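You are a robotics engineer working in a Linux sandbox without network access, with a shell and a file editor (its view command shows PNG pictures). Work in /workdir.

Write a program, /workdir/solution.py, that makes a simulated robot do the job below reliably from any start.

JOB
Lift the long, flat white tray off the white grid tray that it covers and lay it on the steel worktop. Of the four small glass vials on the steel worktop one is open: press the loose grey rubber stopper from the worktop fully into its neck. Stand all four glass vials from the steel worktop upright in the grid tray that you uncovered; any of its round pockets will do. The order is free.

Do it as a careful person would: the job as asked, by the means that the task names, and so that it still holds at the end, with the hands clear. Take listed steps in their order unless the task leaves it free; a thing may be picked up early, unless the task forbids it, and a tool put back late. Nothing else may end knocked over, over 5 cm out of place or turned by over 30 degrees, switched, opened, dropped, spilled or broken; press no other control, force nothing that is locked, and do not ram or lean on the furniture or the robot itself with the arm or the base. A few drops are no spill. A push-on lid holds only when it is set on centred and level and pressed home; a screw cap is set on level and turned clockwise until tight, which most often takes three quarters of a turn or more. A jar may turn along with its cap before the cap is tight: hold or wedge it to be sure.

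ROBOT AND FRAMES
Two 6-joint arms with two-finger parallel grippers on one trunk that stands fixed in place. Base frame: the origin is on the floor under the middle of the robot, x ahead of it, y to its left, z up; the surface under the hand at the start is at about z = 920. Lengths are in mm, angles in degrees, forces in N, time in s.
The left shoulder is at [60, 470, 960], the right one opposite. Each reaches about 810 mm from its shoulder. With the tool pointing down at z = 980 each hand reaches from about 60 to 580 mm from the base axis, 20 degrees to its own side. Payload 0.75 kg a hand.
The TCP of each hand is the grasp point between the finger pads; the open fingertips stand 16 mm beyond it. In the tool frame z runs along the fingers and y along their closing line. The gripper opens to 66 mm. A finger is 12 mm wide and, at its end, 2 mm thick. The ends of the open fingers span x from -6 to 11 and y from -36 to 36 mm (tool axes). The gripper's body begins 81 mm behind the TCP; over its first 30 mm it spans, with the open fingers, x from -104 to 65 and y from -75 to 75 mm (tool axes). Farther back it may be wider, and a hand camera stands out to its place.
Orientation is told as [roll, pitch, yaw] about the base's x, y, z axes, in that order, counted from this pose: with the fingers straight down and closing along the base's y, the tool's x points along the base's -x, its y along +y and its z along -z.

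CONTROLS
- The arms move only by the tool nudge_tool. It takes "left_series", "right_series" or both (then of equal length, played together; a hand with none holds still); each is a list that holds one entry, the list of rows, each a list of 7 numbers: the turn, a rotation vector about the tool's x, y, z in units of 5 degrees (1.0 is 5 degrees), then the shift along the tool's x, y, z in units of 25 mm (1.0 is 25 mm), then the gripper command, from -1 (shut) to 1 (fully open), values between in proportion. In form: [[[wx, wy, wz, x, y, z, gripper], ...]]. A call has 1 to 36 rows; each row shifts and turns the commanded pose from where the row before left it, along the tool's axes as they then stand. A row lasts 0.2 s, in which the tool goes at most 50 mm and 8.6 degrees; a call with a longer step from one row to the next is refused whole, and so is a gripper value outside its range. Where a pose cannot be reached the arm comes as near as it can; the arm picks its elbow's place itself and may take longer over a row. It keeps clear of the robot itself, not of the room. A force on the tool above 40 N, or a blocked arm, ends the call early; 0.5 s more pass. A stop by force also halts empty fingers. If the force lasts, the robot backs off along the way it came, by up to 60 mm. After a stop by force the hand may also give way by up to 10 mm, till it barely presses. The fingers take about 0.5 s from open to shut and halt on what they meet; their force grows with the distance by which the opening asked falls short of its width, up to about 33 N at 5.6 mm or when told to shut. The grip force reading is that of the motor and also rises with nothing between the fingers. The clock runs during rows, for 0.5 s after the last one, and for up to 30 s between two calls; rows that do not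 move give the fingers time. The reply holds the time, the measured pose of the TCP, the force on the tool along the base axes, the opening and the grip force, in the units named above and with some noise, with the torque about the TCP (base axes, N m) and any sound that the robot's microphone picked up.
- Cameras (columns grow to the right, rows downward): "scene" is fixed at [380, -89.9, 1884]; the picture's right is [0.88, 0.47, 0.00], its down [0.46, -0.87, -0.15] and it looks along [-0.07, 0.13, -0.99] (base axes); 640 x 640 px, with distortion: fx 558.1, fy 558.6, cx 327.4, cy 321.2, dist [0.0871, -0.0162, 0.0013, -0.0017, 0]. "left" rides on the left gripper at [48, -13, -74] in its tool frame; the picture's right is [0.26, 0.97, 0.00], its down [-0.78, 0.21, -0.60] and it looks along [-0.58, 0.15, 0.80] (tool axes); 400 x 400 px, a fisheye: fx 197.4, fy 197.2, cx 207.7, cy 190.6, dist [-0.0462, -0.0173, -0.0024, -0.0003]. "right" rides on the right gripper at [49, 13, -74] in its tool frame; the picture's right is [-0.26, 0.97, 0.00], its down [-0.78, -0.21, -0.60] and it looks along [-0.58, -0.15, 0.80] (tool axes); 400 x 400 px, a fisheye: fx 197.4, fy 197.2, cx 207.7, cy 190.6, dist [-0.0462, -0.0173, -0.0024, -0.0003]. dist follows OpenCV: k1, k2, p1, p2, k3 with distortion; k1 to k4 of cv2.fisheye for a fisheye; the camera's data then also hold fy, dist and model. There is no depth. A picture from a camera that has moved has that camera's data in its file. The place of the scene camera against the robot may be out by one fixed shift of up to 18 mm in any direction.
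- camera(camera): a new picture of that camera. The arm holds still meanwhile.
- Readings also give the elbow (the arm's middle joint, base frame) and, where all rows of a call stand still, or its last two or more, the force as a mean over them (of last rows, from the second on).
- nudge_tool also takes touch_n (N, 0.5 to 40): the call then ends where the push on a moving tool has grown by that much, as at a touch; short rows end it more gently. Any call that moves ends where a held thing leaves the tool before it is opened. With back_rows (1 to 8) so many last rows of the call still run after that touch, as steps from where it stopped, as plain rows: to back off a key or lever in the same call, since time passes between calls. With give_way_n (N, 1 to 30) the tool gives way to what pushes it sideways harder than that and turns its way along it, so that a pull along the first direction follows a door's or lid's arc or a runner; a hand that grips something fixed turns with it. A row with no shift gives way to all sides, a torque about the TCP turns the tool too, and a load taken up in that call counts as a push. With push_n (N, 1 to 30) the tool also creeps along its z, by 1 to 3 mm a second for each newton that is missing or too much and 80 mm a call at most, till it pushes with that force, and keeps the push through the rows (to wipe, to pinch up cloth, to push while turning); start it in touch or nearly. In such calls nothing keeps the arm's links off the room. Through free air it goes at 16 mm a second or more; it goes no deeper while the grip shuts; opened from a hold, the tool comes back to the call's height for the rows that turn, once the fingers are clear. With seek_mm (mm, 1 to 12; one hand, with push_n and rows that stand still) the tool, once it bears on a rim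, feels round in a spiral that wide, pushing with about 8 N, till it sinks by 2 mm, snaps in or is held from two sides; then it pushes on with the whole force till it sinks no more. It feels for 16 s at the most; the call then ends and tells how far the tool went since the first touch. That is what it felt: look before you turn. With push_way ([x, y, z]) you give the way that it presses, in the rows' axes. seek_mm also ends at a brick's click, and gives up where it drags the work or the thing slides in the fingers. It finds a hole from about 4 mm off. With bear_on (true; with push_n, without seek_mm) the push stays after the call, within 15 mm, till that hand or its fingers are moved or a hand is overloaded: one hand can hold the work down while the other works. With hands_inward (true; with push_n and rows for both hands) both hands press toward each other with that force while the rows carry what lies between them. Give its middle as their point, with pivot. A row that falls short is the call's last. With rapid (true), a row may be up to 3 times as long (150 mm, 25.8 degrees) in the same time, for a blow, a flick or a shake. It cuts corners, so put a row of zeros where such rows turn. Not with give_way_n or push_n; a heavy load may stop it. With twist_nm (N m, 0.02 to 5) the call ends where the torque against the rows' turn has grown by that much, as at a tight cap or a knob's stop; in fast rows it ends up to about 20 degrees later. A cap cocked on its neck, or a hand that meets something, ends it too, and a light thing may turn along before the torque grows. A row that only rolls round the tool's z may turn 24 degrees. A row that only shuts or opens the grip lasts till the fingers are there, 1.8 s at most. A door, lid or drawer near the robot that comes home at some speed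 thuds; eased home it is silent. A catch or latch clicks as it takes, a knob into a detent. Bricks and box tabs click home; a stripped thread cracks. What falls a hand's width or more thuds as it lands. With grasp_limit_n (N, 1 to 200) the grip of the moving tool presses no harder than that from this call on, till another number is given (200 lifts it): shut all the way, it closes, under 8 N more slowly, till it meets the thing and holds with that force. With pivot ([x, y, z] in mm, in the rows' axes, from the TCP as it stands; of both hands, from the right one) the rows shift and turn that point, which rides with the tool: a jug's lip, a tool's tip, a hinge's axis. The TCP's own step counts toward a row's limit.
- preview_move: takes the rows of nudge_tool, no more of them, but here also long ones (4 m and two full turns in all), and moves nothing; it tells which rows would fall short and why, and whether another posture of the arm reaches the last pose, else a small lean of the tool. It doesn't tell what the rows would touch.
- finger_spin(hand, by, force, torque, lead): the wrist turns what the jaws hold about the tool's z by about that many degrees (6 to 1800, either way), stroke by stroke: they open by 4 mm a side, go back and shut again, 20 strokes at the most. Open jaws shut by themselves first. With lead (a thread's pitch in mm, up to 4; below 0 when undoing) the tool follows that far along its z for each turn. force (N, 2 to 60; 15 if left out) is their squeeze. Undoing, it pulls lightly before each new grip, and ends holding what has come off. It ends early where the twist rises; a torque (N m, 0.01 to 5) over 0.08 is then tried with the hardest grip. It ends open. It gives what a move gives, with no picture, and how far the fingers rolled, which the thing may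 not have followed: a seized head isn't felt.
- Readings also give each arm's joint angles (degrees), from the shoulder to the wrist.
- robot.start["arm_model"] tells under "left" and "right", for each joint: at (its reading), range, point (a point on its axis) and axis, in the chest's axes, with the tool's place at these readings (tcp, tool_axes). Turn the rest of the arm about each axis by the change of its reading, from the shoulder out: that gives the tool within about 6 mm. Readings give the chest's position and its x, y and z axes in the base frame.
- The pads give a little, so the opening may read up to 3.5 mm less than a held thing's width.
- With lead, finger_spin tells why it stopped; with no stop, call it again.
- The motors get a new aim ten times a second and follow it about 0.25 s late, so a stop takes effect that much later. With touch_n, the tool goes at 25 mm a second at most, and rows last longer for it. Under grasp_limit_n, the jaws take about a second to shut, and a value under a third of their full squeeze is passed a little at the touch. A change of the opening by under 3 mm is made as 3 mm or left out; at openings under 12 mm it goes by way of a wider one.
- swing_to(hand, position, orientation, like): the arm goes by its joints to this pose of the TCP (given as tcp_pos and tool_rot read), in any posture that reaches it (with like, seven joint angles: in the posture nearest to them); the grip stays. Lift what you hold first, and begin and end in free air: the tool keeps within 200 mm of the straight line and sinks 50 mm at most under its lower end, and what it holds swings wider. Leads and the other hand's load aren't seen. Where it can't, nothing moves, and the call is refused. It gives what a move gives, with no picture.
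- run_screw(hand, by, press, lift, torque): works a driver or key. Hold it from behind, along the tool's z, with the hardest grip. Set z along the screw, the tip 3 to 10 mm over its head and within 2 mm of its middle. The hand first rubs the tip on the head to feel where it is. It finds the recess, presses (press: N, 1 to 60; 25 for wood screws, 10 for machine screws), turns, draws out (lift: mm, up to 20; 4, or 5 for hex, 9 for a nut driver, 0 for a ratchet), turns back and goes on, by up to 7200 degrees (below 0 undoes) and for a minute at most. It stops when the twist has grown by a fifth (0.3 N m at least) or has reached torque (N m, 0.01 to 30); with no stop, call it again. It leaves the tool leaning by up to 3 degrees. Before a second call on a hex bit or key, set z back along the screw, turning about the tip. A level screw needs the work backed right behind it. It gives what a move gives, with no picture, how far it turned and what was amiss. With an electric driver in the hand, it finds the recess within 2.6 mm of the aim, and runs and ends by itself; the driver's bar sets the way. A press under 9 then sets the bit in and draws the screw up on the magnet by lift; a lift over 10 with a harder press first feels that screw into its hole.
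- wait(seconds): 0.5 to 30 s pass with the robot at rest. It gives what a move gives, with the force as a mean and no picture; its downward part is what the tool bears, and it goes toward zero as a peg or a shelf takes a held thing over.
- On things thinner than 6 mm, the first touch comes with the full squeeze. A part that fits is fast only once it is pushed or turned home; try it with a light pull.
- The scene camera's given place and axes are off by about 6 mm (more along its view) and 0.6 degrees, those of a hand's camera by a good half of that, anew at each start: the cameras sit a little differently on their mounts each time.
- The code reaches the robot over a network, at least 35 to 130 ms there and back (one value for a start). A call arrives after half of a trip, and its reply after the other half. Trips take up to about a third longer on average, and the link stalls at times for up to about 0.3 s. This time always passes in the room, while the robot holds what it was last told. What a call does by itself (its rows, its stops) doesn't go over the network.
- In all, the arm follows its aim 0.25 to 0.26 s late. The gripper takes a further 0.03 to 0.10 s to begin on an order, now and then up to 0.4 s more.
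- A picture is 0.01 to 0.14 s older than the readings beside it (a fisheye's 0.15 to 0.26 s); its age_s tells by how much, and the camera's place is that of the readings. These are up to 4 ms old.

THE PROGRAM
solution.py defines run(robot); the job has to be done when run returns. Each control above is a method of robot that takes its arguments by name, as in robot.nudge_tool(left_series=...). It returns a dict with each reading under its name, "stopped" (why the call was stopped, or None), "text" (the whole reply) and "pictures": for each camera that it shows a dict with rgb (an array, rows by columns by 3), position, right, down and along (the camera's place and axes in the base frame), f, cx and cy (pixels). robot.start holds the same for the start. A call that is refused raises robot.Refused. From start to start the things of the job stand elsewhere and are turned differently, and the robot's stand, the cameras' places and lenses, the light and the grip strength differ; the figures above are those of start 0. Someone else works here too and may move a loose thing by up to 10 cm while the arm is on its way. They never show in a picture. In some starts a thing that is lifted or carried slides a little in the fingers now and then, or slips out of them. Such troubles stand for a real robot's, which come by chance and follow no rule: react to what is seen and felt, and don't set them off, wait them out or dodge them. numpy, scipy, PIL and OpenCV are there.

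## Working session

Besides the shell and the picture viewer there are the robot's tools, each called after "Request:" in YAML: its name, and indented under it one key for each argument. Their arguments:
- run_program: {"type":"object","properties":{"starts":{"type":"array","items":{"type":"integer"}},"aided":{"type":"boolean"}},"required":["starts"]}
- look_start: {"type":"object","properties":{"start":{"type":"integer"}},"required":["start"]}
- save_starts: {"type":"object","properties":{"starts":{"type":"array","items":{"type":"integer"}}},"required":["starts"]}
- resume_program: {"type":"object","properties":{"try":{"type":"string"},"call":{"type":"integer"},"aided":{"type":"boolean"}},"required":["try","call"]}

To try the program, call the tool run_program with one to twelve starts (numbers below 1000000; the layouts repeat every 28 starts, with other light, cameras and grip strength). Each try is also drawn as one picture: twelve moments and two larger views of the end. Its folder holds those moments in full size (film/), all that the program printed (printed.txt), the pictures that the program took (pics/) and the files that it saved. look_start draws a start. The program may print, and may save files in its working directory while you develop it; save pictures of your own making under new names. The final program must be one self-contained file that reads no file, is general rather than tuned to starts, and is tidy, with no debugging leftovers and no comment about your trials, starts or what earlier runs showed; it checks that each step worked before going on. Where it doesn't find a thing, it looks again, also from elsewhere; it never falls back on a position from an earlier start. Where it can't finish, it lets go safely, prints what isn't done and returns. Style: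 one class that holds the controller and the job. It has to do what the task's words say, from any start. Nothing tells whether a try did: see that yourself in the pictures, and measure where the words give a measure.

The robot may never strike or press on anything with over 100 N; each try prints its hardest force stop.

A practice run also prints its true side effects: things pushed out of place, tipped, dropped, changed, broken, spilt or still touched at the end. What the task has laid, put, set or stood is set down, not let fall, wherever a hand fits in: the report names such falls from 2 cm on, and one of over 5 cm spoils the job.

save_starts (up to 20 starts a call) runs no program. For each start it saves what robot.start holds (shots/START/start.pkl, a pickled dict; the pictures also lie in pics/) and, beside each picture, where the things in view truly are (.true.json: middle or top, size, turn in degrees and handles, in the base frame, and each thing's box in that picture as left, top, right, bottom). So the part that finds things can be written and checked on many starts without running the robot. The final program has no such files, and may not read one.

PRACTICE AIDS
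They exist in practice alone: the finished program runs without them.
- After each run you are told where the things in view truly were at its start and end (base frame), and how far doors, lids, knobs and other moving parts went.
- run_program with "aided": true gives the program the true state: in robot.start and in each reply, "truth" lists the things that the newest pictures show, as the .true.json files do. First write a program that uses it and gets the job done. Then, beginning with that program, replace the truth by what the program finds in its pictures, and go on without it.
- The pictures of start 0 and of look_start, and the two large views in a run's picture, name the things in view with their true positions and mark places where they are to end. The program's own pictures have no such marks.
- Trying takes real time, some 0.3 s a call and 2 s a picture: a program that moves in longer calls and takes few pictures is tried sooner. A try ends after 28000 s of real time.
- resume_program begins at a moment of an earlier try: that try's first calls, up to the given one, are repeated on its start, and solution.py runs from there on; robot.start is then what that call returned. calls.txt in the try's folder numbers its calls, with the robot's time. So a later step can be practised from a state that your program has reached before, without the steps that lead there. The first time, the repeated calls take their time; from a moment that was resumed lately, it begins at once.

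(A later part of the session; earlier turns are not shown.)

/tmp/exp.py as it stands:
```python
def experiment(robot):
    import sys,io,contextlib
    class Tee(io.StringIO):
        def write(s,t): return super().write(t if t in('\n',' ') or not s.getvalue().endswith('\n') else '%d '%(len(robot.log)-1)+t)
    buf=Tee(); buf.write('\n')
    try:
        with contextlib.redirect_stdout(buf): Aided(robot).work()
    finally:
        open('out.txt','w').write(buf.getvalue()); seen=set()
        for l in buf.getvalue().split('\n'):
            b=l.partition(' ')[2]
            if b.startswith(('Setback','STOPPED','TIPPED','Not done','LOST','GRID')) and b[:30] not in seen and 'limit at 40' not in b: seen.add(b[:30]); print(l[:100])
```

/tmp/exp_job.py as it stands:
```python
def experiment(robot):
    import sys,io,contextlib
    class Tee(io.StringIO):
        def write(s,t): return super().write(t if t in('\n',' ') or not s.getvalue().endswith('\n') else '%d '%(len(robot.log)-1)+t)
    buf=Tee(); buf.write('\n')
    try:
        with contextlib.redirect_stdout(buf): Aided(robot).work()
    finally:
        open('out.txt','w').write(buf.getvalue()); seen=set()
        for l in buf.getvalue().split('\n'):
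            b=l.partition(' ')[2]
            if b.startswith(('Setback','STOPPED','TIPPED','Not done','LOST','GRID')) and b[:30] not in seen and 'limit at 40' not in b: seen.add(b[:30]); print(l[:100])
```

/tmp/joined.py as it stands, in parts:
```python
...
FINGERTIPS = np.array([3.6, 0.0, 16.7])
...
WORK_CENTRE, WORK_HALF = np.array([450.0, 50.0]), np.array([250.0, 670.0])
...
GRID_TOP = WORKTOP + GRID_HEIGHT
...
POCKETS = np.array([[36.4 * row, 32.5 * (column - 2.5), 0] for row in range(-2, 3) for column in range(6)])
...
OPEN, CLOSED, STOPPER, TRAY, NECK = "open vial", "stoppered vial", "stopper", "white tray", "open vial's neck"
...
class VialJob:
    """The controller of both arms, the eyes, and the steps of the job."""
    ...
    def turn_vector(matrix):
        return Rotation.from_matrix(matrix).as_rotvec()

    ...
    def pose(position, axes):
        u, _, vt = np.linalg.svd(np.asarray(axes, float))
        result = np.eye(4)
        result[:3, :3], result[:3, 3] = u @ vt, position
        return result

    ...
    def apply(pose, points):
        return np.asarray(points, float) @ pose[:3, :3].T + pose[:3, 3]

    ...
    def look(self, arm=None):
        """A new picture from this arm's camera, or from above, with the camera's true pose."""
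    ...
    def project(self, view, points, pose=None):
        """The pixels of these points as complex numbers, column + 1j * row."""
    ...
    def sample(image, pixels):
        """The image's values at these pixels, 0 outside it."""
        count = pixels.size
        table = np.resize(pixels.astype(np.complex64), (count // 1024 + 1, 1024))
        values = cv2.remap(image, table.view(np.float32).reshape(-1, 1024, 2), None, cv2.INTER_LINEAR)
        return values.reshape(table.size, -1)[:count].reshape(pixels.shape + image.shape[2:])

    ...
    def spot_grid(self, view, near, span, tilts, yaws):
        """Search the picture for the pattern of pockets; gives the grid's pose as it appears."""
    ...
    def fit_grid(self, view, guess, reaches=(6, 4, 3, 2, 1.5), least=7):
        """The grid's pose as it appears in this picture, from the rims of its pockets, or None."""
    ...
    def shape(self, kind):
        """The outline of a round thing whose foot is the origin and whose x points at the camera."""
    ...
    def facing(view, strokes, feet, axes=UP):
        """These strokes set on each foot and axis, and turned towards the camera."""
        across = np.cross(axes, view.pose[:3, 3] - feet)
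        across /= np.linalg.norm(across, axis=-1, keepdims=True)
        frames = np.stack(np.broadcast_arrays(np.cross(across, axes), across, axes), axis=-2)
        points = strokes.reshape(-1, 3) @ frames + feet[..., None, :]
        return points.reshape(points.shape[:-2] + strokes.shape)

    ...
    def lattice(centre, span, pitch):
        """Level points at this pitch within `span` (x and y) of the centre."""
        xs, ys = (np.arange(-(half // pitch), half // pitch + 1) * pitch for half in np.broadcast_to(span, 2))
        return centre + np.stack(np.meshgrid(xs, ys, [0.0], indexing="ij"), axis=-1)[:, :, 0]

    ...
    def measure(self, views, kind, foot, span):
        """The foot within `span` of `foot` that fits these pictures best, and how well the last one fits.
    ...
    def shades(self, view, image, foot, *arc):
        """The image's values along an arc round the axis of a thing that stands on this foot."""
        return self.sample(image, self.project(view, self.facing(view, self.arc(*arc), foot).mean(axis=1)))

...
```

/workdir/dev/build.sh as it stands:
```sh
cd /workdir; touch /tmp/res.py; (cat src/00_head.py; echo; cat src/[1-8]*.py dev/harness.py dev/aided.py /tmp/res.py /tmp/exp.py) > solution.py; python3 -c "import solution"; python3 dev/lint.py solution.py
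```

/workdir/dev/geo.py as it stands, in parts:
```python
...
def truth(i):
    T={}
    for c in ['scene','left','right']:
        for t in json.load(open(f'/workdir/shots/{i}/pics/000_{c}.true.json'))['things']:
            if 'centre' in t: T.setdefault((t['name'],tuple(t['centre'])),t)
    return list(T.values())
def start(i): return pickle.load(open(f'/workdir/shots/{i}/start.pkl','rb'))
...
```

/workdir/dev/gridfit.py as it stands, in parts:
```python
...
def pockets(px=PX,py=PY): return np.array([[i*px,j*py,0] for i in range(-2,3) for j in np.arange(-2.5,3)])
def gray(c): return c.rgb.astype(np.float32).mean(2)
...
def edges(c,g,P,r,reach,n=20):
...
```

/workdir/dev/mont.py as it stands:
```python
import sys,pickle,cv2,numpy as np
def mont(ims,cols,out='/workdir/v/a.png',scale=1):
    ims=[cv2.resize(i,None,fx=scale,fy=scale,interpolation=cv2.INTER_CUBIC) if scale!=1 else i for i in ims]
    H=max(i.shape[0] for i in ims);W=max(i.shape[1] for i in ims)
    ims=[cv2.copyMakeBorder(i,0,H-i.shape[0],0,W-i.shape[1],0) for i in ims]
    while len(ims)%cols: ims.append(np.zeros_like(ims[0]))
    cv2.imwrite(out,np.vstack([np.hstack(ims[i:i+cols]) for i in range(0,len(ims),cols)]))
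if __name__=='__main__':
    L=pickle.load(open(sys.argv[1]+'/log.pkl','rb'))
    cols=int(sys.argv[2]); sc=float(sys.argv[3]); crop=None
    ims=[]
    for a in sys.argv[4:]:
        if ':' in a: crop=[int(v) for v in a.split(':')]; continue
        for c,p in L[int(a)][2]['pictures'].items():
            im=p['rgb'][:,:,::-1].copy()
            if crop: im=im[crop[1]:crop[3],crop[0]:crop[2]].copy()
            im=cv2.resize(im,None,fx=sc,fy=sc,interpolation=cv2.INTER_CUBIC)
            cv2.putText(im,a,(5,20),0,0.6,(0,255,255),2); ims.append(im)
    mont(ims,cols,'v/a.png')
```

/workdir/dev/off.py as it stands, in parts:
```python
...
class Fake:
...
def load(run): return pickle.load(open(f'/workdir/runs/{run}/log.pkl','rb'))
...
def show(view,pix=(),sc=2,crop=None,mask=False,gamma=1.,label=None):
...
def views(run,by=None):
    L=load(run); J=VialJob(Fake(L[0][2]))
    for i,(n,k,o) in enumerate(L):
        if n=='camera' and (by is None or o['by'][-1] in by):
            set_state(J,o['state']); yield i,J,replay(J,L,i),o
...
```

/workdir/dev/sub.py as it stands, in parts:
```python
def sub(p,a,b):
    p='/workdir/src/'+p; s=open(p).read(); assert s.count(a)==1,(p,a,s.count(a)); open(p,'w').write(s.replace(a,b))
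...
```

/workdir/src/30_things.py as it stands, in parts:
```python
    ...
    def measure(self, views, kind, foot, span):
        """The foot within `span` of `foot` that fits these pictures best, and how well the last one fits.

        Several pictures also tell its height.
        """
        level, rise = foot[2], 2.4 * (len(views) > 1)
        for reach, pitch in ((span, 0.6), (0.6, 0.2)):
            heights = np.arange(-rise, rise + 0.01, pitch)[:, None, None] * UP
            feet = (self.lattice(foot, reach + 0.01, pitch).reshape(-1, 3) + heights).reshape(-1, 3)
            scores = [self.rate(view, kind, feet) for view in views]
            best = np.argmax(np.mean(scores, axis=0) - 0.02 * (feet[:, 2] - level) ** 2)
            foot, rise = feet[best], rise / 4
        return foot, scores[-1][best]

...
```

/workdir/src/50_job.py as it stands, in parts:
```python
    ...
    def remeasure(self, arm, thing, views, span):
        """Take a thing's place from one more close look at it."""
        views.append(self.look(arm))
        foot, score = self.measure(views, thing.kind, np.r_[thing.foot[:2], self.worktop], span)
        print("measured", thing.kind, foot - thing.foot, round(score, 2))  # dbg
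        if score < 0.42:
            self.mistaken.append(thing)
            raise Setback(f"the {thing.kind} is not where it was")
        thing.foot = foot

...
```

Request:
save_starts:
  starts: [300,301,302,303,304,305,306,307,308,309,310,311,312,313,314,315,316,317,318,319]

```text
shots/300: start.pkl, pics/000_scene.true.json, pics/000_right.true.json, pics/000_left.true.json
shots/301: start.pkl, pics/000_scene.true.json, pics/000_right.true.json, pics/000_left.true.json
shots/302: start.pkl, pics/000_scene.true.json, pics/000_right.true.json, pics/000_left.true.json
shots/303: start.pkl, pics/000_scene.true.json, pics/000_right.true.json, pics/000_left.true.json
shots/304: start.pkl, pics/000_scene.true.json, pics/000_right.true.json, pics/000_left.true.json
shots/305: start.pkl, pics/000_scene.true.json, pics/000_right.true.json, pics/000_left.true.json
shots/306: start.pkl, pics/000_scene.true.json, pics/000_right.true.json, pics/000_left.true.json
shots/307: start.pkl, pics/000_scene.true.json, pics/000_right.true.json, pics/000_left.true.json
shots/308: start.pkl, pics/000_scene.true.json, pics/000_right.true.json, pics/000_left.true.json
shots/309: start.pkl, pics/000_scene.true.json, pics/000_right.true.json, pics/000_left.true.json
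shots/310: start.pkl, pics/000_scene.true.json, pics/000_right.true.json, pics/000_left.true.json
shots/311: start.pkl, pics/000_scene.true.json, pics/000_right.true.json, pics/000_left.true.json
shots/312: start.pkl, pics/000_scene.true.json, pics/000_right.true.json, pics/000_left.true.json
shots/313: start.pkl, pics/000_scene.true.json, pics/000_right.true.json, pics/000_left.true.json
shots/314: start.pkl, pics/000_scene.true.json, pics/000_right.true.json, pics/000_left.true.json
shots/315: start.pkl, pics/000_scene.true.json, pics/000_right.true.json, pics/000_left.true.json
shots/316: start.pkl, pics/000_scene.true.json, pics/000_right.true.json, pics/000_left.true.json
shots/317: start.pkl, pics/000_scene.true.json, pics/000_right.true.json, pics/000_left.true.json
shots/318: start.pkl, pics/000_scene.true.json, pics/000_right.true.json, pics/000_left.true.json
shots/319: start.pkl, pics/000_scene.true.json, pics/000_right.true.json, pics/000_left.true.json
```

Request:
save_starts:
  starts: [320,321,322,323,324,325,326,327,328,329,330,331,332,333,334,335,336,337,338,339]

```text
shots/320: start.pkl, pics/000_scene.true.json, pics/000_right.true.json, pics/000_left.true.json
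shots/321: start.pkl, pics/000_scene.true.json, pics/000_right.true.json, pics/000_left.true.json
shots/322: start.pkl, pics/000_scene.true.json, pics/000_right.true.json, pics/000_left.true.json
shots/323: start.pkl, pics/000_scene.true.json, pics/000_right.true.json, pics/000_left.true.json
shots/324: start.pkl, pics/000_scene.true.json, pics/000_right.true.json, pics/000_left.true.json
shots/325: start.pkl, pics/000_scene.true.json, pics/000_right.true.json, pics/000_left.true.json
shots/326: start.pkl, pics/000_scene.true.json, pics/000_right.true.json, pics/000_left.true.json
shots/327: start.pkl, pics/000_scene.true.json, pics/000_right.true.json, pics/000_left.true.json
shots/328: start.pkl, pics/000_scene.true.json, pics/000_right.true.json, pics/000_left.true.json
shots/329: start.pkl, pics/000_scene.true.json, pics/000_right.true.json, pics/000_left.true.json
shots/330: start.pkl, pics/000_scene.true.json, pics/000_right.true.json, pics/000_left.true.json
shots/331: start.pkl, pics/000_scene.true.json, pics/000_right.true.json, pics/000_left.true.json
shots/332: start.pkl, pics/000_scene.true.json, pics/000_right.true.json, pics/000_left.true.json
shots/333: start.pkl, pics/000_scene.true.json, pics/000_right.true.json, pics/000_left.true.json
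shots/334: start.pkl, pics/000_scene.true.json, pics/000_right.true.json, pics/000_left.true.json
shots/335: start.pkl, pics/000_scene.true.json, pics/000_right.true.json, pics/000_left.true.json
shots/336: start.pkl, pics/000_scene.true.json, pics/000_right.true.json, pics/000_left.true.json
shots/337: start.pkl, pics/000_scene.true.json, pics/000_right.true.json, pics/000_left.true.json
shots/338: start.pkl, pics/000_scene.true.json, pics/000_right.true.json, pics/000_left.true.json
shots/339: start.pkl, pics/000_scene.true.json, pics/000_right.true.json, pics/000_left.true.json
```

```bash
cd /workdir && cat dev/t_shots.py; cat > /tmp/a.py <<'E'
exec(open('/workdir/dev/off.py').read())
import copy
D=[]
for run in sorted(os.listdir('/workdir/runs')):
    if run[:3]<'035' or not os.path.exists(f'/workdir/runs/{run}/out.txt'): continue
    for i,J,v,o in views(run,['remeasure']):
        tip=J.apply(v.tool,FINGERTIPS)
        th=min([t for t in J.things if t.pocket is None],key=lambda t:np.linalg.norm((t.foot-tip)[:2]))
        if th.kind!=OPEN: continue
        v.arm=copy.copy(v.arm)
        D.append((run,i,v,np.r_[th.foot[:2],J.worktop]))
        g=J.sample(v.gray,J.project(v,J.facing(v,J.shape(OPEN),th.foot).mean(1)))
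        ar=J.shades(v,v.gray,th.foot,20,24,24)
        f,s=J.measure([v],OPEN,D[-1][3],4)
        if len([d for d in D if d[0]==run])==1 or run.endswith('t64'): print(run,i,'outline>245 %.2f'%(g>245).mean(),'around med %.0f'%np.median(ar),'white %.0f'%v.white,'score %.2f'%s)
pickle.dump(D,open('/tmp/open_looks.pkl','wb'))
E
python3 /tmp/a.py
```

```text
exec(open('/workdir/dev/off.py').read())
lo={k:[] for k in KINDS}; hi={k:[] for k in KINDS}; ims=[]
for i in range(int(sys.argv[1]),int(sys.argv[2])):
    st=start(i); J=VialJob(Fake(st)); T=[t for t in truth(i) if 'centre' in t]
    G=np.array([t for t in T if 'grid' in t['name']][0]['centre'])+[0,0,14]
    try: v=J.locate_grid()
    except Setback as e: print(i,e); continue
    err=J.grid[:3,3]-G; J.follow_grid(J.pose(-err,np.eye(3))); J.grid[:3,3]=G; v=J.look(); J.fit_grid(v,J.grid,(1.5,))
    J.tray,sc=J.find_tray(v,J.grid,120,15)
    tray=[t for t in T if 'white' in t['name']][0]
    msg=[]
    if np.linalg.norm(J.tray[:2,3]-tray['centre'][:2])>2.5 or sc<0.5 or np.abs(err).max()>14: msg.append(f"tray {J.tray[:2,3]-tray['centre'][:2]} {sc:.2f} grid {err} pockets {(v.pockets>.5).sum()}")
    tr=[(k,np.r_[t['centre'][:2],920.]) for t in T for k in [{'glass vial':OPEN,'stoppered vial':CLOSED,'rubber stopper':STOPPER}.get(t['name'])] if k and t['foot_top_z'][0]<922]
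    J.missing=lambda k:1
    J.find_things(v,WORK_CENTRE,WORK_HALF)
    for k,f in tr:
        m=[t for t in J.things if t.kind==k and np.linalg.norm(t.foot-f)<6]
        if m: lo[k].append(m[0].score); m[0].ok=True
        if not m or m[0].score<0.6:
            p=J.project(v,f+20*UP); ims.append(show(v,sc=3,crop=(p.real-25,p.imag-25,p.real+25,p.imag+25),label=f'{i} {k[:9]} {m[0].score if m else 0:.2f}'))
    for t in J.things:
        if not hasattr(t,'ok'):
            hi[t.kind].append(t.score)
            if t.score>0.55: msg.append(f'false {t.kind} {(t.foot)[:2].round()} {t.score:.2f}')
    if msg: print(i,msg)
for k in KINDS: print(k,len(lo[k]),np.percentile(lo[k],[0,5,50]),'false',len(hi[k]),np.sort(hi[k])[::-1][:6])
mont(ims,8)
035_start10 99 outline>245 0.22 around med 253 white 253 score 0.61
035_start18 98 outline>245 0.58 around med 248 white 252 score 0.54
035_start19 102 outline>245 0.80 around med 251 white 253 score 0.00
035_start20 98 outline>245 0.07 around med 234 white 254 score 0.68
035_start21 101 outline>245 0.20 around med 239 white 245 score 0.66
035_start22 103 outline>245 0.00 around med 239 white 244 score 0.66
035_start23 102 outline>245 0.00 around med 222 white 231 score 0.64
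035_start8 100 outline>245 0.40 around med 253 white 255 score 0.71
036_start220 104 outline>245 0.00 around med 216 white 221 score 0.64
036_start221 103 outline>245 0.42 around med 252 white 254 score 0.60
036_start222 99 outline>245 0.00 around med 238 white 239 score 0.00
036_start223 102 outline>245 0.00 around med 211 white 225 score 0.62
036_start224 101 outline>245 0.00 around med 218 white 248 score 0.71
036_start225 102 outline>245 0.29 around med 254 white 255 score 0.64
036_start226 100 outline>245 0.20 around med 254 white 254 score 0.64
036_start227 100 outline>245 0.00 around med 231 white 242 score 0.77
036_start228 100 outline>245 0.00 around med 220 white 228 score 0.60
036_start229 102 outline>245 0.24 around med 255 white 255 score 0.61
036_start230 100 outline>245 0.02 around med 242 white 249 score 0.67
036_start231 99 outline>245 0.51 around med 254 white 255 score 0.58
037_start147 101 outline>245 0.20 around med 244 white 252 score 0.59
037_start148 100 outline>245 0.00 around med 237 white 238 score 0.00
037_start35 106 outline>245 0.64 around med 254 white 255 score 0.56
037_start36 99 outline>245 0.09 around med 238 white 249 score 0.75
037_start63 102 outline>245 0.13 around med 235 white 246 score 0.56
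037_start64 101 outline>245 0.80 around med 254 white 255 score 0.36
037_start64 108 outline>245 0.58 around med 254 white 255 score 0.48
037_start64 111 outline>245 0.69 around med 254 white 255 score 0.30
037_start64 119 outline>245 0.76 around med 254 white 255 score 0.42
037_start91 99 outline>245 0.22 around med 240 white 242 score 0.65
037_start92 101 outline>245 0.49 around med 254 white 255 score 0.61
```

```bash
cd /workdir && cat dev/sub.py && cat > /tmp/e.py <<'E'
exec(open('/workdir/dev/sub.py').read())
sub('30_things.py','''        level, rise = foot[2], 2.4 * (len(views) > 1)
''','''        expected, rise = foot, 2.4 * (len(views) > 1)
''')
sub('30_things.py','''np.mean(scores, axis=0) - 0.02 * (feet[:, 2] - level) ** 2)''','''np.mean(scores, axis=0) - (feet - expected) ** 2 @ [0.0015, 0.0015, 0.02])''')
sub('50_job.py','''        """Take a thing's place from one more close look at it."""
''','''        """Take a thing's place from one more close look at it. In a glare, empty glass hardly shows."""
''')
sub('50_job.py','''        if score < 0.42:
            self.mistaken''','''        outline = self.project(views[-1], self.facing(views[-1], self.shape(thing.kind), foot))
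        glare = (self.sample(views[-1].gray, outline) > 245).mean() * (thing.kind == OPEN)
        if score < 0.42 * (1 - glare):
            self.mistaken''')
E
python3 /tmp/e.py; cat > /tmp/a.py <<'E'
exec(open('/workdir/dev/off.py').read())
import copy
D=pickle.load(open('/tmp/open_looks.pkl','rb'))
J=VialJob(Fake(start(0)))
def regain(v,gain):
    w=copy.copy(v); gray=np.clip(v.picture['rgb'].astype(np.float32)*gain,0,255).mean(2); w.gray=cv2.GaussianBlur(gray,(0,0),0.6)
    slope = cv2.Sobel(w.gray, -1, 1, 0, scale=0.125) + 1j * cv2.Sobel(w.gray, -1, 0, 1, scale=0.125)
    faint = np.maximum(2.5, cv2.GaussianBlur(w.gray, (0, 0), 8) / 40)
    grain = slope ** 2 / (np.abs(slope) ** 2 + faint ** 2) * w.clear
    w.grain = np.dstack([grain.real, grain.imag]).astype(np.float32); return w
seen=set()
for run,i,v,f in D:
    if run in seen and not run.endswith('t64'): continue
    seen.add(run); f0,s0=J.measure([v],OPEN,f,12); out=[]
    for gain in (1,1.05,1.1,1.2,1.35):
        w=regain(v,gain); f1,s=J.measure([w],OPEN,f,12)
        gl=(J.sample(w.gray,J.project(w,J.facing(w,J.shape(OPEN),f1)))>245).mean()
        out.append('%.2f/%.2f%s %.1f'%(s,.42*(1-gl),' ' if s>=.42*(1-gl) else '!',np.linalg.norm(f1-f0)))
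    print(run,i,' | '.join(out))
E
python3 /tmp/a.py; python3 dev/t_shots.py 300 340
```

```text
def sub(p,a,b):
    p='/workdir/src/'+p; s=open(p).read(); assert s.count(a)==1,(p,a,s.count(a)); open(p,'w').write(s.replace(a,b))
def between(p,a,b,new):
    p='/workdir/src/'+p; s=open(p).read(); i=s.index(a); j=s.index(b,i) if b else len(s); open(p,'w').write(s[:i]+new+s[j:])
035_start10 99 0.61/0.33  0.0 | 0.59/0.30  0.8 | 0.58/0.32  0.3 | 0.54/0.26  0.3 | 0.48/0.23  1.9
035_start18 98 0.57/0.33  0.0 | 0.56/0.31  0.0 | 0.55/0.30  0.2 | 0.52/0.25  0.4 | 0.43/0.16  1.6
035_start19 102 0.00/0.08! 0.0 | 0.00/0.00  0.4 | 0.00/0.00  0.4 | 0.00/0.00  0.4 | 0.00/0.00  0.4
035_start20 98 0.68/0.40  0.0 | 0.65/0.33  0.0 | 0.62/0.31  0.2 | 0.57/0.31  0.2 | 0.52/0.27  2.0
035_start21 101 0.66/0.36  0.0 | 0.65/0.33  0.0 | 0.63/0.32  0.0 | 0.60/0.33  0.4 | 0.57/0.28  2.0
035_start22 103 0.66/0.42  0.0 | 0.66/0.33  0.0 | 0.60/0.32  0.0 | 0.53/0.27  0.2 | 0.43/0.19  1.9
035_start23 102 0.64/0.42  0.0 | 0.64/0.42  0.0 | 0.64/0.34  0.0 | 0.61/0.31  0.3 | 0.58/0.30  0.0
035_start8 100 0.71/0.36  0.0 | 0.64/0.31  0.2 | 0.57/0.28  0.4 | 0.49/0.23  0.6 | 0.35/0.17  3.5
036_start220 104 0.64/0.42  0.0 | 0.64/0.42  0.0 | 0.64/0.36  0.0 | 0.62/0.33  0.2 | 0.59/0.33  0.2
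036_start221 103 0.60/0.33  0.0 | 0.55/0.31  0.3 | 0.49/0.25  0.4 | 0.36/0.17  2.0 | 0.06/0.04  1.0
036_start222 99 0.00/0.42! 0.0 | 0.00/0.19! 0.0 | -0.00/0.01! 0.2 | -0.00/0.00! 0.4 | 0.00/0.00  0.4
036_start223 102 0.62/0.42  0.0 | 0.62/0.42  0.0 | 0.62/0.38  0.0 | 0.59/0.31  0.3 | 0.57/0.31  0.2
036_start224 101 0.71/0.42  0.0 | 0.71/0.42  0.0 | 0.69/0.37  0.3 | 0.61/0.32  1.3 | 0.57/0.30  1.4
036_start225 102 0.64/0.32  0.0 | 0.62/0.28  0.2 | 0.59/0.29  0.4 | 0.54/0.27  2.4 | 0.46/0.21  2.4
036_start226 100 0.64/0.33  0.0 | 0.63/0.31  0.2 | 0.60/0.31  0.2 | 0.56/0.31  0.4 | 0.55/0.27  2.3
036_start227 100 0.77/0.42  0.0 | 0.77/0.39  0.0 | 0.76/0.38  0.2 | 0.73/0.36  0.3 | 0.68/0.31  0.3
036_start228 100 0.59/0.42  0.0 | 0.59/0.36  0.0 | 0.58/0.33  0.0 | 0.57/0.32  0.6 | 0.57/0.31  1.3
036_start229 102 0.61/0.32  0.0 | 0.59/0.32  0.0 | 0.56/0.28  0.0 | 0.52/0.27  1.3 | 0.39/0.13  1.3
036_start230 100 0.67/0.40  0.0 | 0.64/0.34  0.0 | 0.60/0.29  0.2 | 0.55/0.25  0.4 | 0.49/0.24  1.8
036_start231 99 0.58/0.31  0.0 | 0.56/0.31  0.0 | 0.53/0.30  0.2 | 0.53/0.27  2.3 | 0.48/0.24  2.0
037_start147 101 0.59/0.33  0.0 | 0.57/0.31  0.0 | 0.55/0.31  0.4 | 0.54/0.28  2.0 | 0.51/0.23  2.2
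037_start148 100 0.00/0.42! 0.0 | 0.00/0.00  0.0 | 0.00/0.00  0.2 | 0.00/0.00  0.2 | 0.00/0.00  0.2
037_start35 106 0.56/0.31  0.0 | 0.54/0.29  0.0 | 0.52/0.28  0.0 | 0.48/0.26  0.3 | 0.39/0.14  0.4
037_start36 99 0.75/0.40  0.0 | 0.73/0.35  0.0 | 0.70/0.32  0.3 | 0.62/0.30  0.0 | 0.55/0.26  0.2
037_start63 102 0.63/0.37  0.0 | 0.62/0.31  0.0 | 0.60/0.31  0.2 | 0.56/0.31  0.4 | 0.53/0.25  2.0
037_start64 101 0.36/0.14  0.0 | 0.30/0.08  0.3 | 0.24/0.05  0.6 | 0.17/0.06  3.7 | 0.10/0.00  3.7
037_start64 108 0.48/0.24  0.0 | 0.43/0.18  0.4 | 0.39/0.09  0.4 | 0.28/0.07  0.4 | 0.16/0.05  3.1
037_start64 111 0.30/0.14  0.0 | 0.26/0.08  0.4 | 0.26/0.13  4.0 | 0.22/0.09  4.0 | 0.15/0.03  4.0
037_start64 119 0.42/0.15  0.0 | 0.35/0.10  0.3 | 0.28/0.06  0.3 | 0.17/0.06  2.0 | 0.13/0.01  4.4
037_start91 99 0.65/0.34  0.0 | 0.63/0.32  0.2 | 0.63/0.31  0.4 | 0.61/0.31  0.4 | 0.56/0.30  0.4
037_start92 101 0.61/0.30  0.0 | 0.58/0.30  0.0 | 0.56/0.28  0.0 | 0.52/0.22  0.0 | 0.41/0.15  0.4
301 ['tray [ 0.   0.8] 0.79 grid [-14.1  -14.33   0.  ] pockets 11', 'false stopper [ 524. -170.] 0.82']
302 ['false stopper [ 533.  262.] 0.70']
305 ['tray [ 0.  -0.8] 0.75 grid [  6.66 -21.26   0.  ] pockets 12']
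307 ['tray [ 0.  -0.8] 0.67 grid [  3.52  21.21   0.  ] pockets 11', 'false stopper [ 541.  323.] 0.73']
308 ['false stopper [ 529.  265.] 0.72']
309 ['tray [ 0.  0.] 0.80 grid [ 19.26  11.7    0.  ] pockets 12']
311 ['tray [ 0.  0.] 0.78 grid [-19.62  14.42   0.  ] pockets 10']
313 ['tray [ 0.  0.] 0.85 grid [ 17.69  10.41   0.  ] pockets 12', 'false stopper [ 355. -261.] 0.74']
314 ['false stopper [ 349. -270.] 0.80']
315 ['tray [ 0.  0.] 0.71 grid [-19.58  -2.05   0.  ] pockets 10', 'false stopper [ 537.  269.] 0.83']
316 ['false stopper [ 354. -174.] 0.84']
317 the grid tray was not found
318 ['false stopper [ 532. -274.] 0.78']
319 ['tray [ 0.  -0.8] 0.73 grid [-20.34  -6.35   0.  ] pockets 10', 'false stopper [ 533.  264.] 0.65']
321 ['tray [ 0.  0.] 0.61 grid [ 14.16   0.74   0.  ] pockets 12']
324 ['false stopper [ 353. -274.] 0.84']
327 ['tray [ 0.  0.] 0.72 grid [  1.4   15.46   0.  ] pockets 12', 'false stopper [ 584.  217.] 0.55']
332 ['tray [ 0.  -0.8] 0.51 grid [-16.19   7.92   0.  ] pockets 12']
334 ['tray [ 0.  0.] 0.81 grid [ 25.38   8.53   0.  ] pockets 12', 'false stopper [ 350. -220.] 0.81']
336 ['tray [ 0.  0.] 0.65 grid [-18.59  -3.48   0.  ] pockets 12']
337 ['tray [ 0.   0.8] 0.75 grid [ -2.9  -17.92   0.  ] pockets 10']
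338 ['false stopper [ 359. -277.] 0.85']
open vial 38 [ 0.53  0.67  0.8 ] false 0 []
stoppered vial 39 [ 0.82  0.82  0.85] false 0 []
stopper 25 [ 0.67  0.75  0.82] false 14 [ 0.85  0.84  0.84  0.83  0.82  0.81]
```

```bash
cd /workdir && sed -i '/J.missing=lambda k:1/d' dev/t_shots.py && python3 dev/t_shots.py 300 340 | grep -v "^[0-9]* \['tray [^']*'\]$"; cat > /tmp/a.py <<'E'
exec(open('/workdir/dev/off.py').read())
ims=[]
for i in (317,332):
    st=start(i); J=VialJob(Fake(st)); v=J.look()
    middle = J.pose([*WORK_CENTRE, GRID_TOP], np.eye(3))
    g=J.spot_grid(v, middle, WORK_HALF, [0], np.arange(-88, 90, 4)); print(g[:3,3], np.degrees(J.turn_vector(g[:3,:3])), [t['centre'] for t in truth(i) if 'grid' in t.get('name','')])
    s=J.fit_grid(v,g,(3, 2, 1.5, 1.5)); print(v.pockets.reshape(5,6))
    ims.append(show(v,[J.project(v,J.apply(g,POCKETS))],sc=1.4,label=i))
mont(ims,2)
E
python3 /tmp/a.py
```

```text
317 the grid tray was not found
open vial 38 [ 0.53  0.67  0.8 ] false 0 []
stoppered vial 113 [ 0.45  0.75  0.85] false 0 []
stopper 33 [ 0.51  0.7   0.81] false 1 [ 0.43]
[ 545.  335.  948.] [  0.   0.  40.] [[430.0, 50.0, 934.0]]
[[ 0.    0.1   0.    0.    0.    0.  ]
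 [ 0.    0.    0.    0.    0.    0.  ]
 [ 0.45  0.    0.    0.    0.    0.  ]
 [ 0.05  0.    0.    0.    0.    0.  ]
 [ 0.05  0.35  0.1   0.    0.    0.  ]]
[ 415.   60.  948.] [ 0.  0.  0.] [[430.0, 50.0, 934.0]]
[[ 1.    0.95  0.95  1.    1.    0.85]
 [ 0.05  0.    0.    0.    0.    0.  ]
 [ 0.    0.    0.    0.    0.    0.  ]
 [ 0.45  0.4   0.45  0.3   0.3   0.25]
 [ 1.    0.95  1.    0.95  1.    0.9 ]]
```

View /workdir/v/a.png

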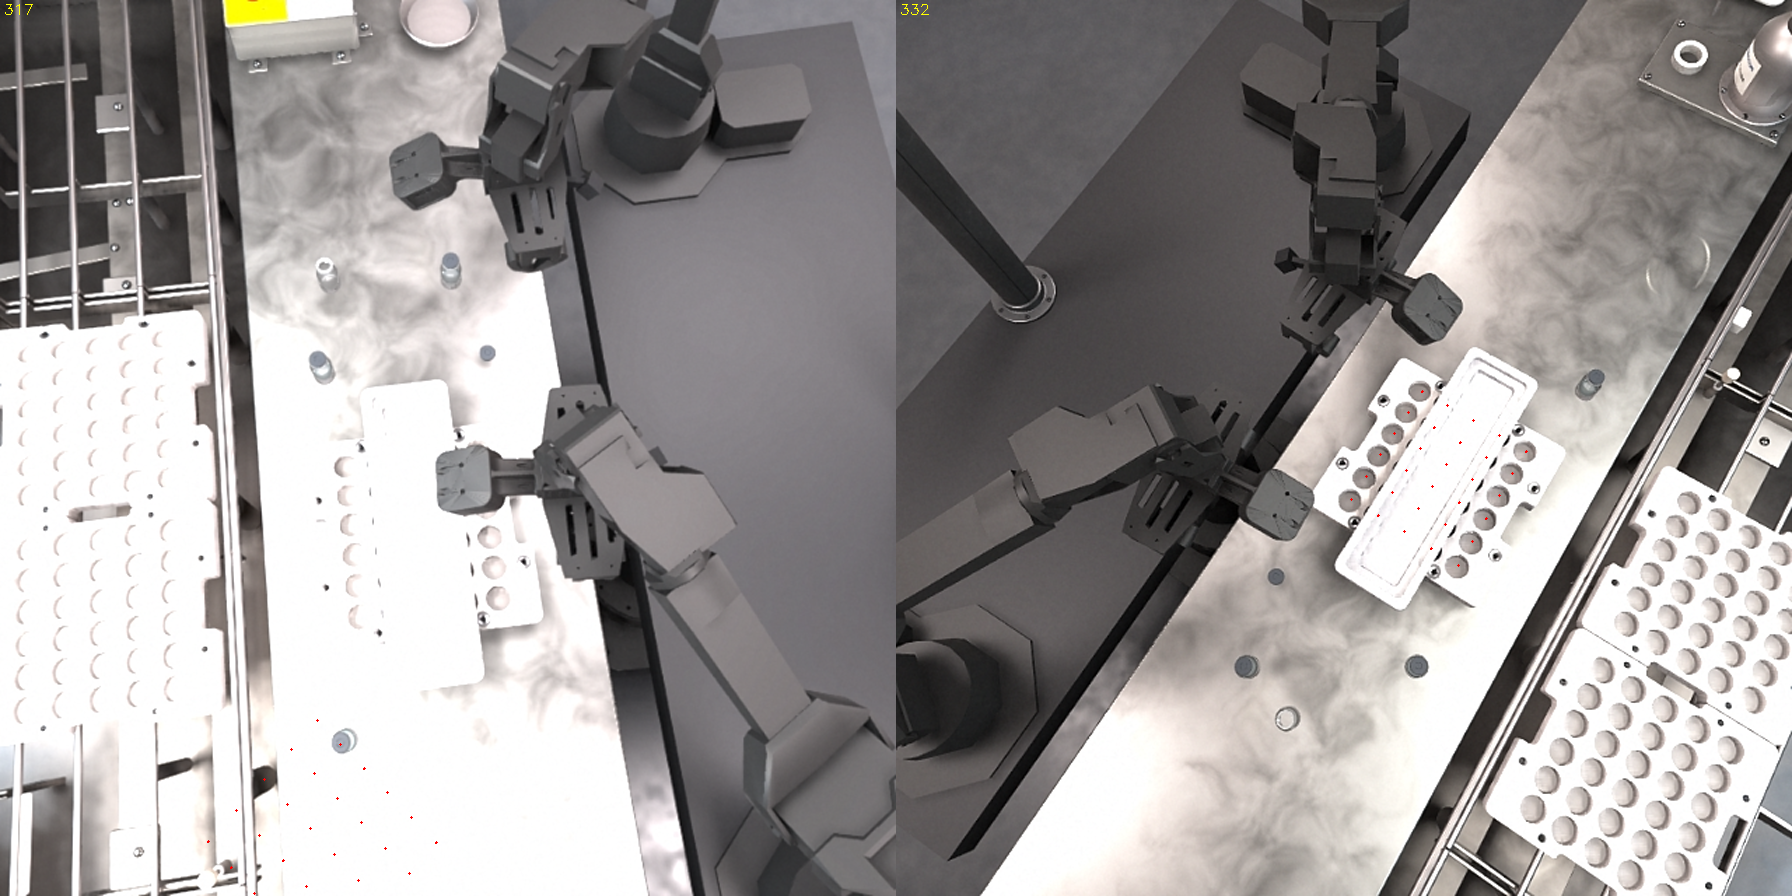

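```bash
cd /workdir && cp /tmp/exp_job.py /tmp/exp.py; : > /tmp/res.py; sh dev/build.sh; cat > /tmp/a.py <<'E'
exec(open('/workdir/dev/off.py').read())
ims=[]
for i in (317,):
    st=start(i); J=VialJob(Fake(st)); v=J.look()
    print(v.picture['rgb'][520:524,290:300].transpose(2,0,1))
    ims.append(show(v,sc=3,crop=(180,240,420,540),gamma=8))
    e=cv2.resize((v.edges[240:540,180:420]*255).astype(np.uint8),None,fx=3,fy=3); ims.append(np.dstack([e]*3))
mont(ims,2)
rows=[]
for d in sorted(glob.glob('/workdir/shots/*')):
    i=int(d.split('/')[-1]); st=start(i); J=VialJob(Fake(st)); v=J.look()
    G=np.array([t for t in truth(i) if 'grid' in t.get('name','')][0]['centre'])
    g=J.sample(v.gray,J.project(v,J.lattice(G,(120,250),5)))
    rows.append((round(float((g>248).mean()),2),i,round(float(v.gray.mean()))))
print(sorted(rows)[::-1][:20])
E
python3 /tmp/a.py
```

```text
[[[ 255  255  255  255  255  255  255  255  255  255]
  [ 255  255  255  255  255  255  255  255  255  255]
  [ 255  254  255  255  255  255  255  255  254  255]
  [ 254  254  255  255  255  255  255  254  254  255]]

 [[ 255  255  255  255  255  255  255  255  255  255]
  [ 255  254  255  255  255  254  254  255  255  255]
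  [ 255  254  255  255  255  254  254  255  255  255]
  [ 254  254  254  255  255  255  255  254  254  255]]

 [[ 255  255  255  255  255  255  255  255  255  255]
  [ 254  255  255  255  255  255  255  255  255  255]
  [ 255  255  255  255  255  255  255  254  255  255]
  [ 254  254  255  255  255  255  255  253  254  255]]]
[(0.73, 317, 169), (0.36, 332, 136), (0.27, 1, 135), (0.24, 137, 126), (0.24, 17, 118), (0.21, 3, 122), (0.2, 303, 127), (0.2, 5, 123), (0.17, 305, 122), (0.16, 333, 112), (0.16, 314, 115), (0.16, 122, 106), (0.14, 129, 116), (0.09, 125, 117), (0.08, 126, 125), (0.07, 322, 115), (0.05, 309, 115), (0.05, 6, 114), (0.04, 136, 111), (0.03, 339, 110)]
```

View /workdir/v/a.png

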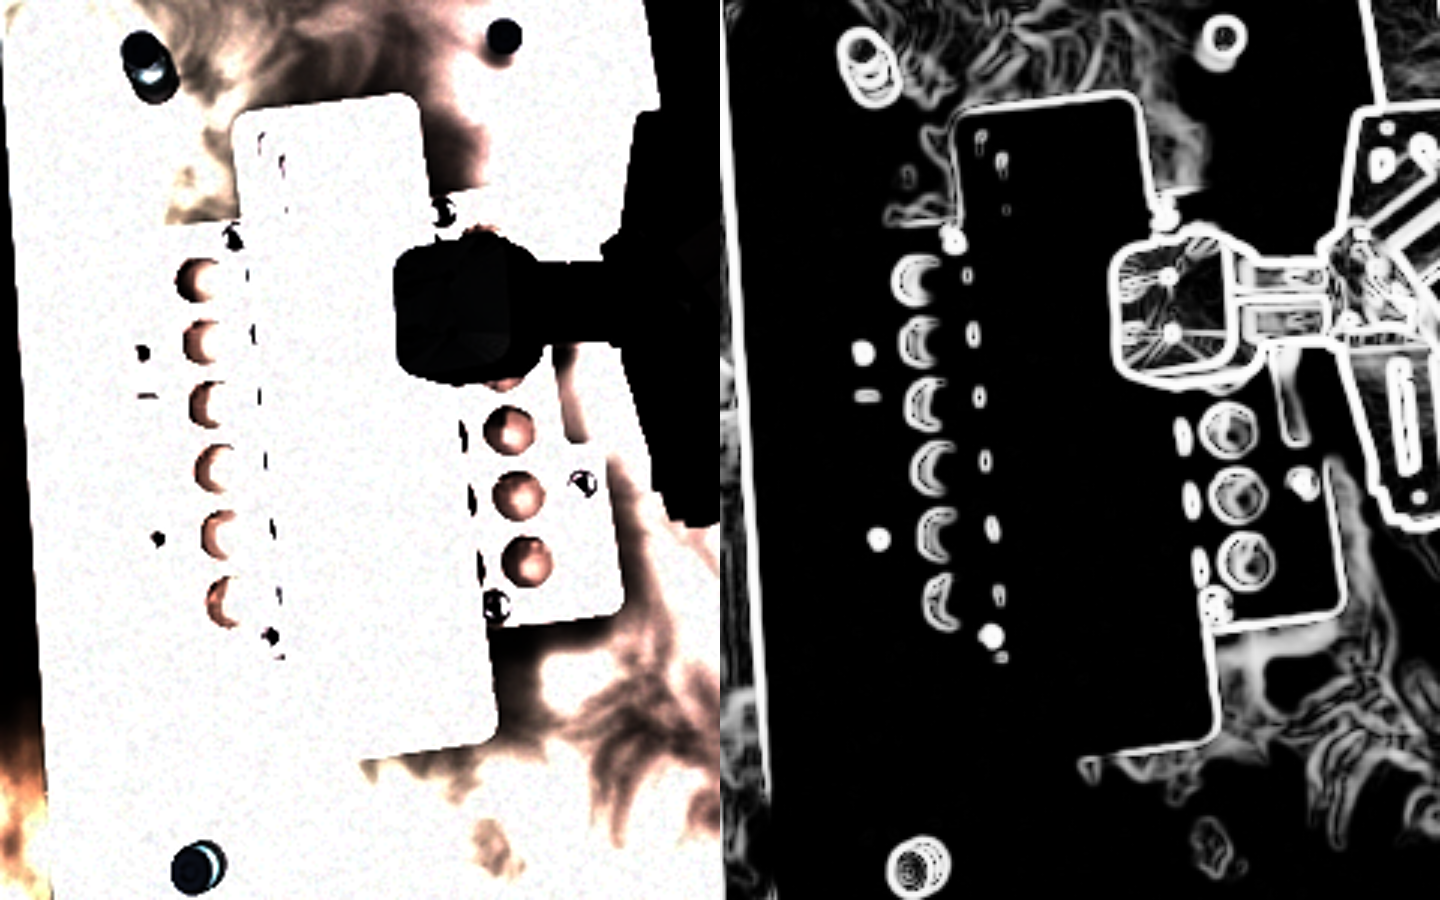

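Request:
run_program:
  starts: [317,64]
  aided: true

```text
start 317: the program ran to its end; ended at 20 s after 26 calls; force stops 0; side effects: none; picture: runs/040_start317/film.png
truly, at the start (base frame, mm): flat white tray middle [430.0, 50.0, 957.0], turned -90.0 degrees; steel worktop top [426.0, 197.0, 920.0], turned -90.0 degrees; glass vial middle [503.0, -263.0, 944.0], turned -6.0 degrees; side grid tray middle [430.0, 50.0, 934.0], turned -90.0 degrees; stoppered vial middle [530.0, 250.0, 944.0], turned -90.0 degrees; stoppered vial middle [520.0, -150.0, 944.0], turned -90.0 degrees; stoppered vial middle [360.0, -250.0, 944.0], turned -90.0 degrees; rubber stopper middle [360.0, -250.0, 966.0], turned -90.0 degrees; rubber stopper middle [330.0, -150.0, 925.0], turned -90.0 degrees; rubber stopper middle [520.0, -150.0, 966.0], turned -90.0 degrees; rubber stopper middle [530.0, 250.0, 966.0], turned -90.0 degrees
truly, at the end (base frame, mm): flat white tray middle [430.0, 50.0, 957.0], turned -90.0 degrees; steel worktop top [426.0, 197.0, 920.0], turned -90.0 degrees; glass vial middle [503.0, -263.0, 944.0], turned -6.0 degrees; side grid tray middle [430.0, 50.0, 934.0], turned -90.0 degrees; stoppered vial middle [530.0, 250.0, 944.0], turned -90.0 degrees; stoppered vial middle [520.0, -150.0, 944.0], turned -90.0 degrees; stoppered vial middle [360.0, -250.0, 944.0], turned -90.0 degrees; rubber stopper middle [360.0, -250.0, 966.0], turned -90.0 degrees; rubber stopper middle [330.0, -150.0, 925.0], turned -90.0 degrees; rubber stopper middle [530.0, 250.0, 966.0], turned -90.0 degrees; rubber stopper middle [520.0, -150.0, 966.0], turned -90.0 degrees
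7 Setback: the grid tray was not found
26 Not done: the white tray is not laid on the worktop
26 Not done: only 0 of the four vials stand in the grid
26 Not done: the stopper is not pressed home

start 64: the program ran to its end; ended at 576 s after 348 calls; force stops 1, the hardest at 40 N; side effects: none; picture: runs/040_start64/film.png
truly, at the start (base frame, mm): flat white tray middle [430.0, 150.0, 957.0], turned -90.0 degrees; steel worktop top [426.0, 297.0, 920.0], turned -90.0 degrees; glass vial middle [449.0, -41.0, 944.0], turned 58.0 degrees; side grid tray middle [430.0, 150.0, 934.0], turned -90.0 degrees; stoppered vial middle [530.0, 350.0, 944.0], turned -90.0 degrees; stoppered vial middle [520.0, -50.0, 944.0], turned -90.0 degrees; stoppered vial middle [360.0, -150.0, 944.0], turned -90.0 degrees; rubber stopper middle [360.0, -150.0, 966.0], turned -90.0 degrees; rubber stopper middle [330.0, -50.0, 925.0], turned -90.0 degrees; rubber stopper middle [520.0, -50.0, 966.0], turned -90.0 degrees; rubber stopper middle [530.0, 350.0, 966.0], turned -90.0 degrees
truly, at the end (base frame, mm): flat white tray middle [359.0, 470.0, 929.0], turned -90.0 degrees; steel worktop top [426.0, 297.0, 920.0], turned -90.0 degrees; glass vial middle [504.0, 69.0, 956.0], turned 68.0 degrees; side grid tray middle [431.0, 150.0, 934.0], turned -90.0 degrees; stoppered vial middle [503.0, 231.0, 956.0], turned -103.0 degrees; stoppered vial middle [358.0, 70.0, 956.0], turned -53.0 degrees; stoppered vial middle [431.0, 69.0, 956.0], turned -67.0 degrees; rubber stopper middle [358.0, 70.0, 978.0], turned -53.0 degrees; rubber stopper middle [431.0, 69.0, 978.0], turned -67.0 degrees; steel dish middle [330.0, -510.0, 929.0], turned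 -90.0 degrees; rubber stopper middle [503.0, 231.0, 978.0], turned -103.0 degrees; rubber stopper middle [504.0, 69.0, 978.0], turned -69.0 degrees
truly, parts that move: lane stop peg slides from 0 (shut) to 25 (open) mm: 0 at the start, 0 to 0 on the way, 0 at the end; infeed switch turns from 0 (shut) to 60 (open) degrees: 0 at the start, 0 to 0 on the way, 0 at the end; main switch turns from 0 (shut) to 60 (open) degrees: 60 at the start, 60 to 60 on the way, 60 at the end
99 Setback: the open vial is not where it was
```

Request:
save_starts:
  starts: [340,341,342,343,344,345,346,347,348,349,350,351,352,353,354,355,356,357,358,359]

```text
shots/340: start.pkl, pics/000_scene.true.json, pics/000_right.true.json, pics/000_left.true.json
shots/341: start.pkl, pics/000_scene.true.json, pics/000_right.true.json, pics/000_left.true.json
shots/342: start.pkl, pics/000_scene.true.json, pics/000_right.true.json, pics/000_left.true.json
shots/343: start.pkl, pics/000_scene.true.json, pics/000_right.true.json, pics/000_left.true.json
shots/344: start.pkl, pics/000_scene.true.json, pics/000_right.true.json, pics/000_left.true.json
shots/345: start.pkl, pics/000_scene.true.json, pics/000_right.true.json, pics/000_left.true.json
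shots/346: start.pkl, pics/000_scene.true.json, pics/000_right.true.json, pics/000_left.true.json
shots/347: start.pkl, pics/000_scene.true.json, pics/000_right.true.json, pics/000_left.true.json
shots/348: start.pkl, pics/000_scene.true.json, pics/000_right.true.json, pics/000_left.true.json
shots/349: start.pkl, pics/000_scene.true.json, pics/000_right.true.json, pics/000_left.true.json
shots/350: start.pkl, pics/000_scene.true.json, pics/000_right.true.json, pics/000_left.true.json
shots/351: start.pkl, pics/000_scene.true.json, pics/000_right.true.json, pics/000_left.true.json
shots/352: start.pkl, pics/000_scene.true.json, pics/000_right.true.json, pics/000_left.true.json
shots/353: start.pkl, pics/000_scene.true.json, pics/000_right.true.json, pics/000_left.true.json
shots/354: start.pkl, pics/000_scene.true.json, pics/000_right.true.json, pics/000_left.true.json
shots/355: start.pkl, pics/000_scene.true.json, pics/000_right.true.json, pics/000_left.true.json
shots/356: start.pkl, pics/000_scene.true.json, pics/000_right.true.json, pics/000_left.true.json
shots/357: start.pkl, pics/000_scene.true.json, pics/000_right.true.json, pics/000_left.true.json
shots/358: start.pkl, pics/000_scene.true.json, pics/000_right.true.json, pics/000_left.true.json
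shots/359: start.pkl, pics/000_scene.true.json, pics/000_right.true.json, pics/000_left.true.json
```

Request:
save_starts:
  starts: [360,361,362,363,364,365,366,367,368,369,370,371,372,373,374,375,376,377,378,379]

```text
shots/360: start.pkl, pics/000_scene.true.json, pics/000_right.true.json, pics/000_left.true.json
shots/361: start.pkl, pics/000_scene.true.json, pics/000_right.true.json, pics/000_left.true.json
shots/362: start.pkl, pics/000_scene.true.json, pics/000_right.true.json, pics/000_left.true.json
shots/363: start.pkl, pics/000_scene.true.json, pics/000_right.true.json, pics/000_left.true.json
shots/364: start.pkl, pics/000_scene.true.json, pics/000_right.true.json, pics/000_left.true.json
shots/365: start.pkl, pics/000_scene.true.json, pics/000_right.true.json, pics/000_left.true.json
shots/366: start.pkl, pics/000_scene.true.json, pics/000_right.true.json, pics/000_left.true.json
shots/367: start.pkl, pics/000_scene.true.json, pics/000_right.true.json, pics/000_left.true.json
shots/368: start.pkl, pics/000_scene.true.json, pics/000_right.true.json, pics/000_left.true.json
shots/369: start.pkl, pics/000_scene.true.json, pics/000_right.true.json, pics/000_left.true.json
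shots/370: start.pkl, pics/000_scene.true.json, pics/000_right.true.json, pics/000_left.true.json
shots/371: start.pkl, pics/000_scene.true.json, pics/000_right.true.json, pics/000_left.true.json
shots/372: start.pkl, pics/000_scene.true.json, pics/000_right.true.json, pics/000_left.true.json
shots/373: start.pkl, pics/000_scene.true.json, pics/000_right.true.json, pics/000_left.true.json
shots/374: start.pkl, pics/000_scene.true.json, pics/000_right.true.json, pics/000_left.true.json
shots/375: start.pkl, pics/000_scene.true.json, pics/000_right.true.json, pics/000_left.true.json
shots/376: start.pkl, pics/000_scene.true.json, pics/000_right.true.json, pics/000_left.true.json
shots/377: start.pkl, pics/000_scene.true.json, pics/000_right.true.json, pics/000_left.true.json
shots/378: start.pkl, pics/000_scene.true.json, pics/000_right.true.json, pics/000_left.true.json
shots/379: start.pkl, pics/000_scene.true.json, pics/000_right.true.json, pics/000_left.true.json
```

Request:
save_starts:
  starts: [380,381,382,383,384,385,386,387,388,389,390,391,392,393,394,395,396,397,398,399]

```text
shots/380: start.pkl, pics/000_scene.true.json, pics/000_right.true.json, pics/000_left.true.json
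shots/381: start.pkl, pics/000_scene.true.json, pics/000_right.true.json, pics/000_left.true.json
shots/382: start.pkl, pics/000_scene.true.json, pics/000_right.true.json, pics/000_left.true.json
shots/383: start.pkl, pics/000_scene.true.json, pics/000_right.true.json, pics/000_left.true.json
shots/384: start.pkl, pics/000_scene.true.json, pics/000_right.true.json, pics/000_left.true.json
shots/385: start.pkl, pics/000_scene.true.json, pics/000_right.true.json, pics/000_left.true.json
shots/386: start.pkl, pics/000_scene.true.json, pics/000_right.true.json, pics/000_left.true.json
shots/387: start.pkl, pics/000_scene.true.json, pics/000_right.true.json, pics/000_left.true.json
shots/388: start.pkl, pics/000_scene.true.json, pics/000_right.true.json, pics/000_left.true.json
shots/389: start.pkl, pics/000_scene.true.json, pics/000_right.true.json, pics/000_left.true.json
shots/390: start.pkl, pics/000_scene.true.json, pics/000_right.true.json, pics/000_left.true.json
shots/391: start.pkl, pics/000_scene.true.json, pics/000_right.true.json, pics/000_left.true.json
shots/392: start.pkl, pics/000_scene.true.json, pics/000_right.true.json, pics/000_left.true.json
shots/393: start.pkl, pics/000_scene.true.json, pics/000_right.true.json, pics/000_left.true.json
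shots/394: start.pkl, pics/000_scene.true.json, pics/000_right.true.json, pics/000_left.true.json
shots/395: start.pkl, pics/000_scene.true.json, pics/000_right.true.json, pics/000_left.true.json
shots/396: start.pkl, pics/000_scene.true.json, pics/000_right.true.json, pics/000_left.true.json
shots/397: start.pkl, pics/000_scene.true.json, pics/000_right.true.json, pics/000_left.true.json
shots/398: start.pkl, pics/000_scene.true.json, pics/000_right.true.json, pics/000_left.true.json
shots/399: start.pkl, pics/000_scene.true.json, pics/000_right.true.json, pics/000_left.true.json
```

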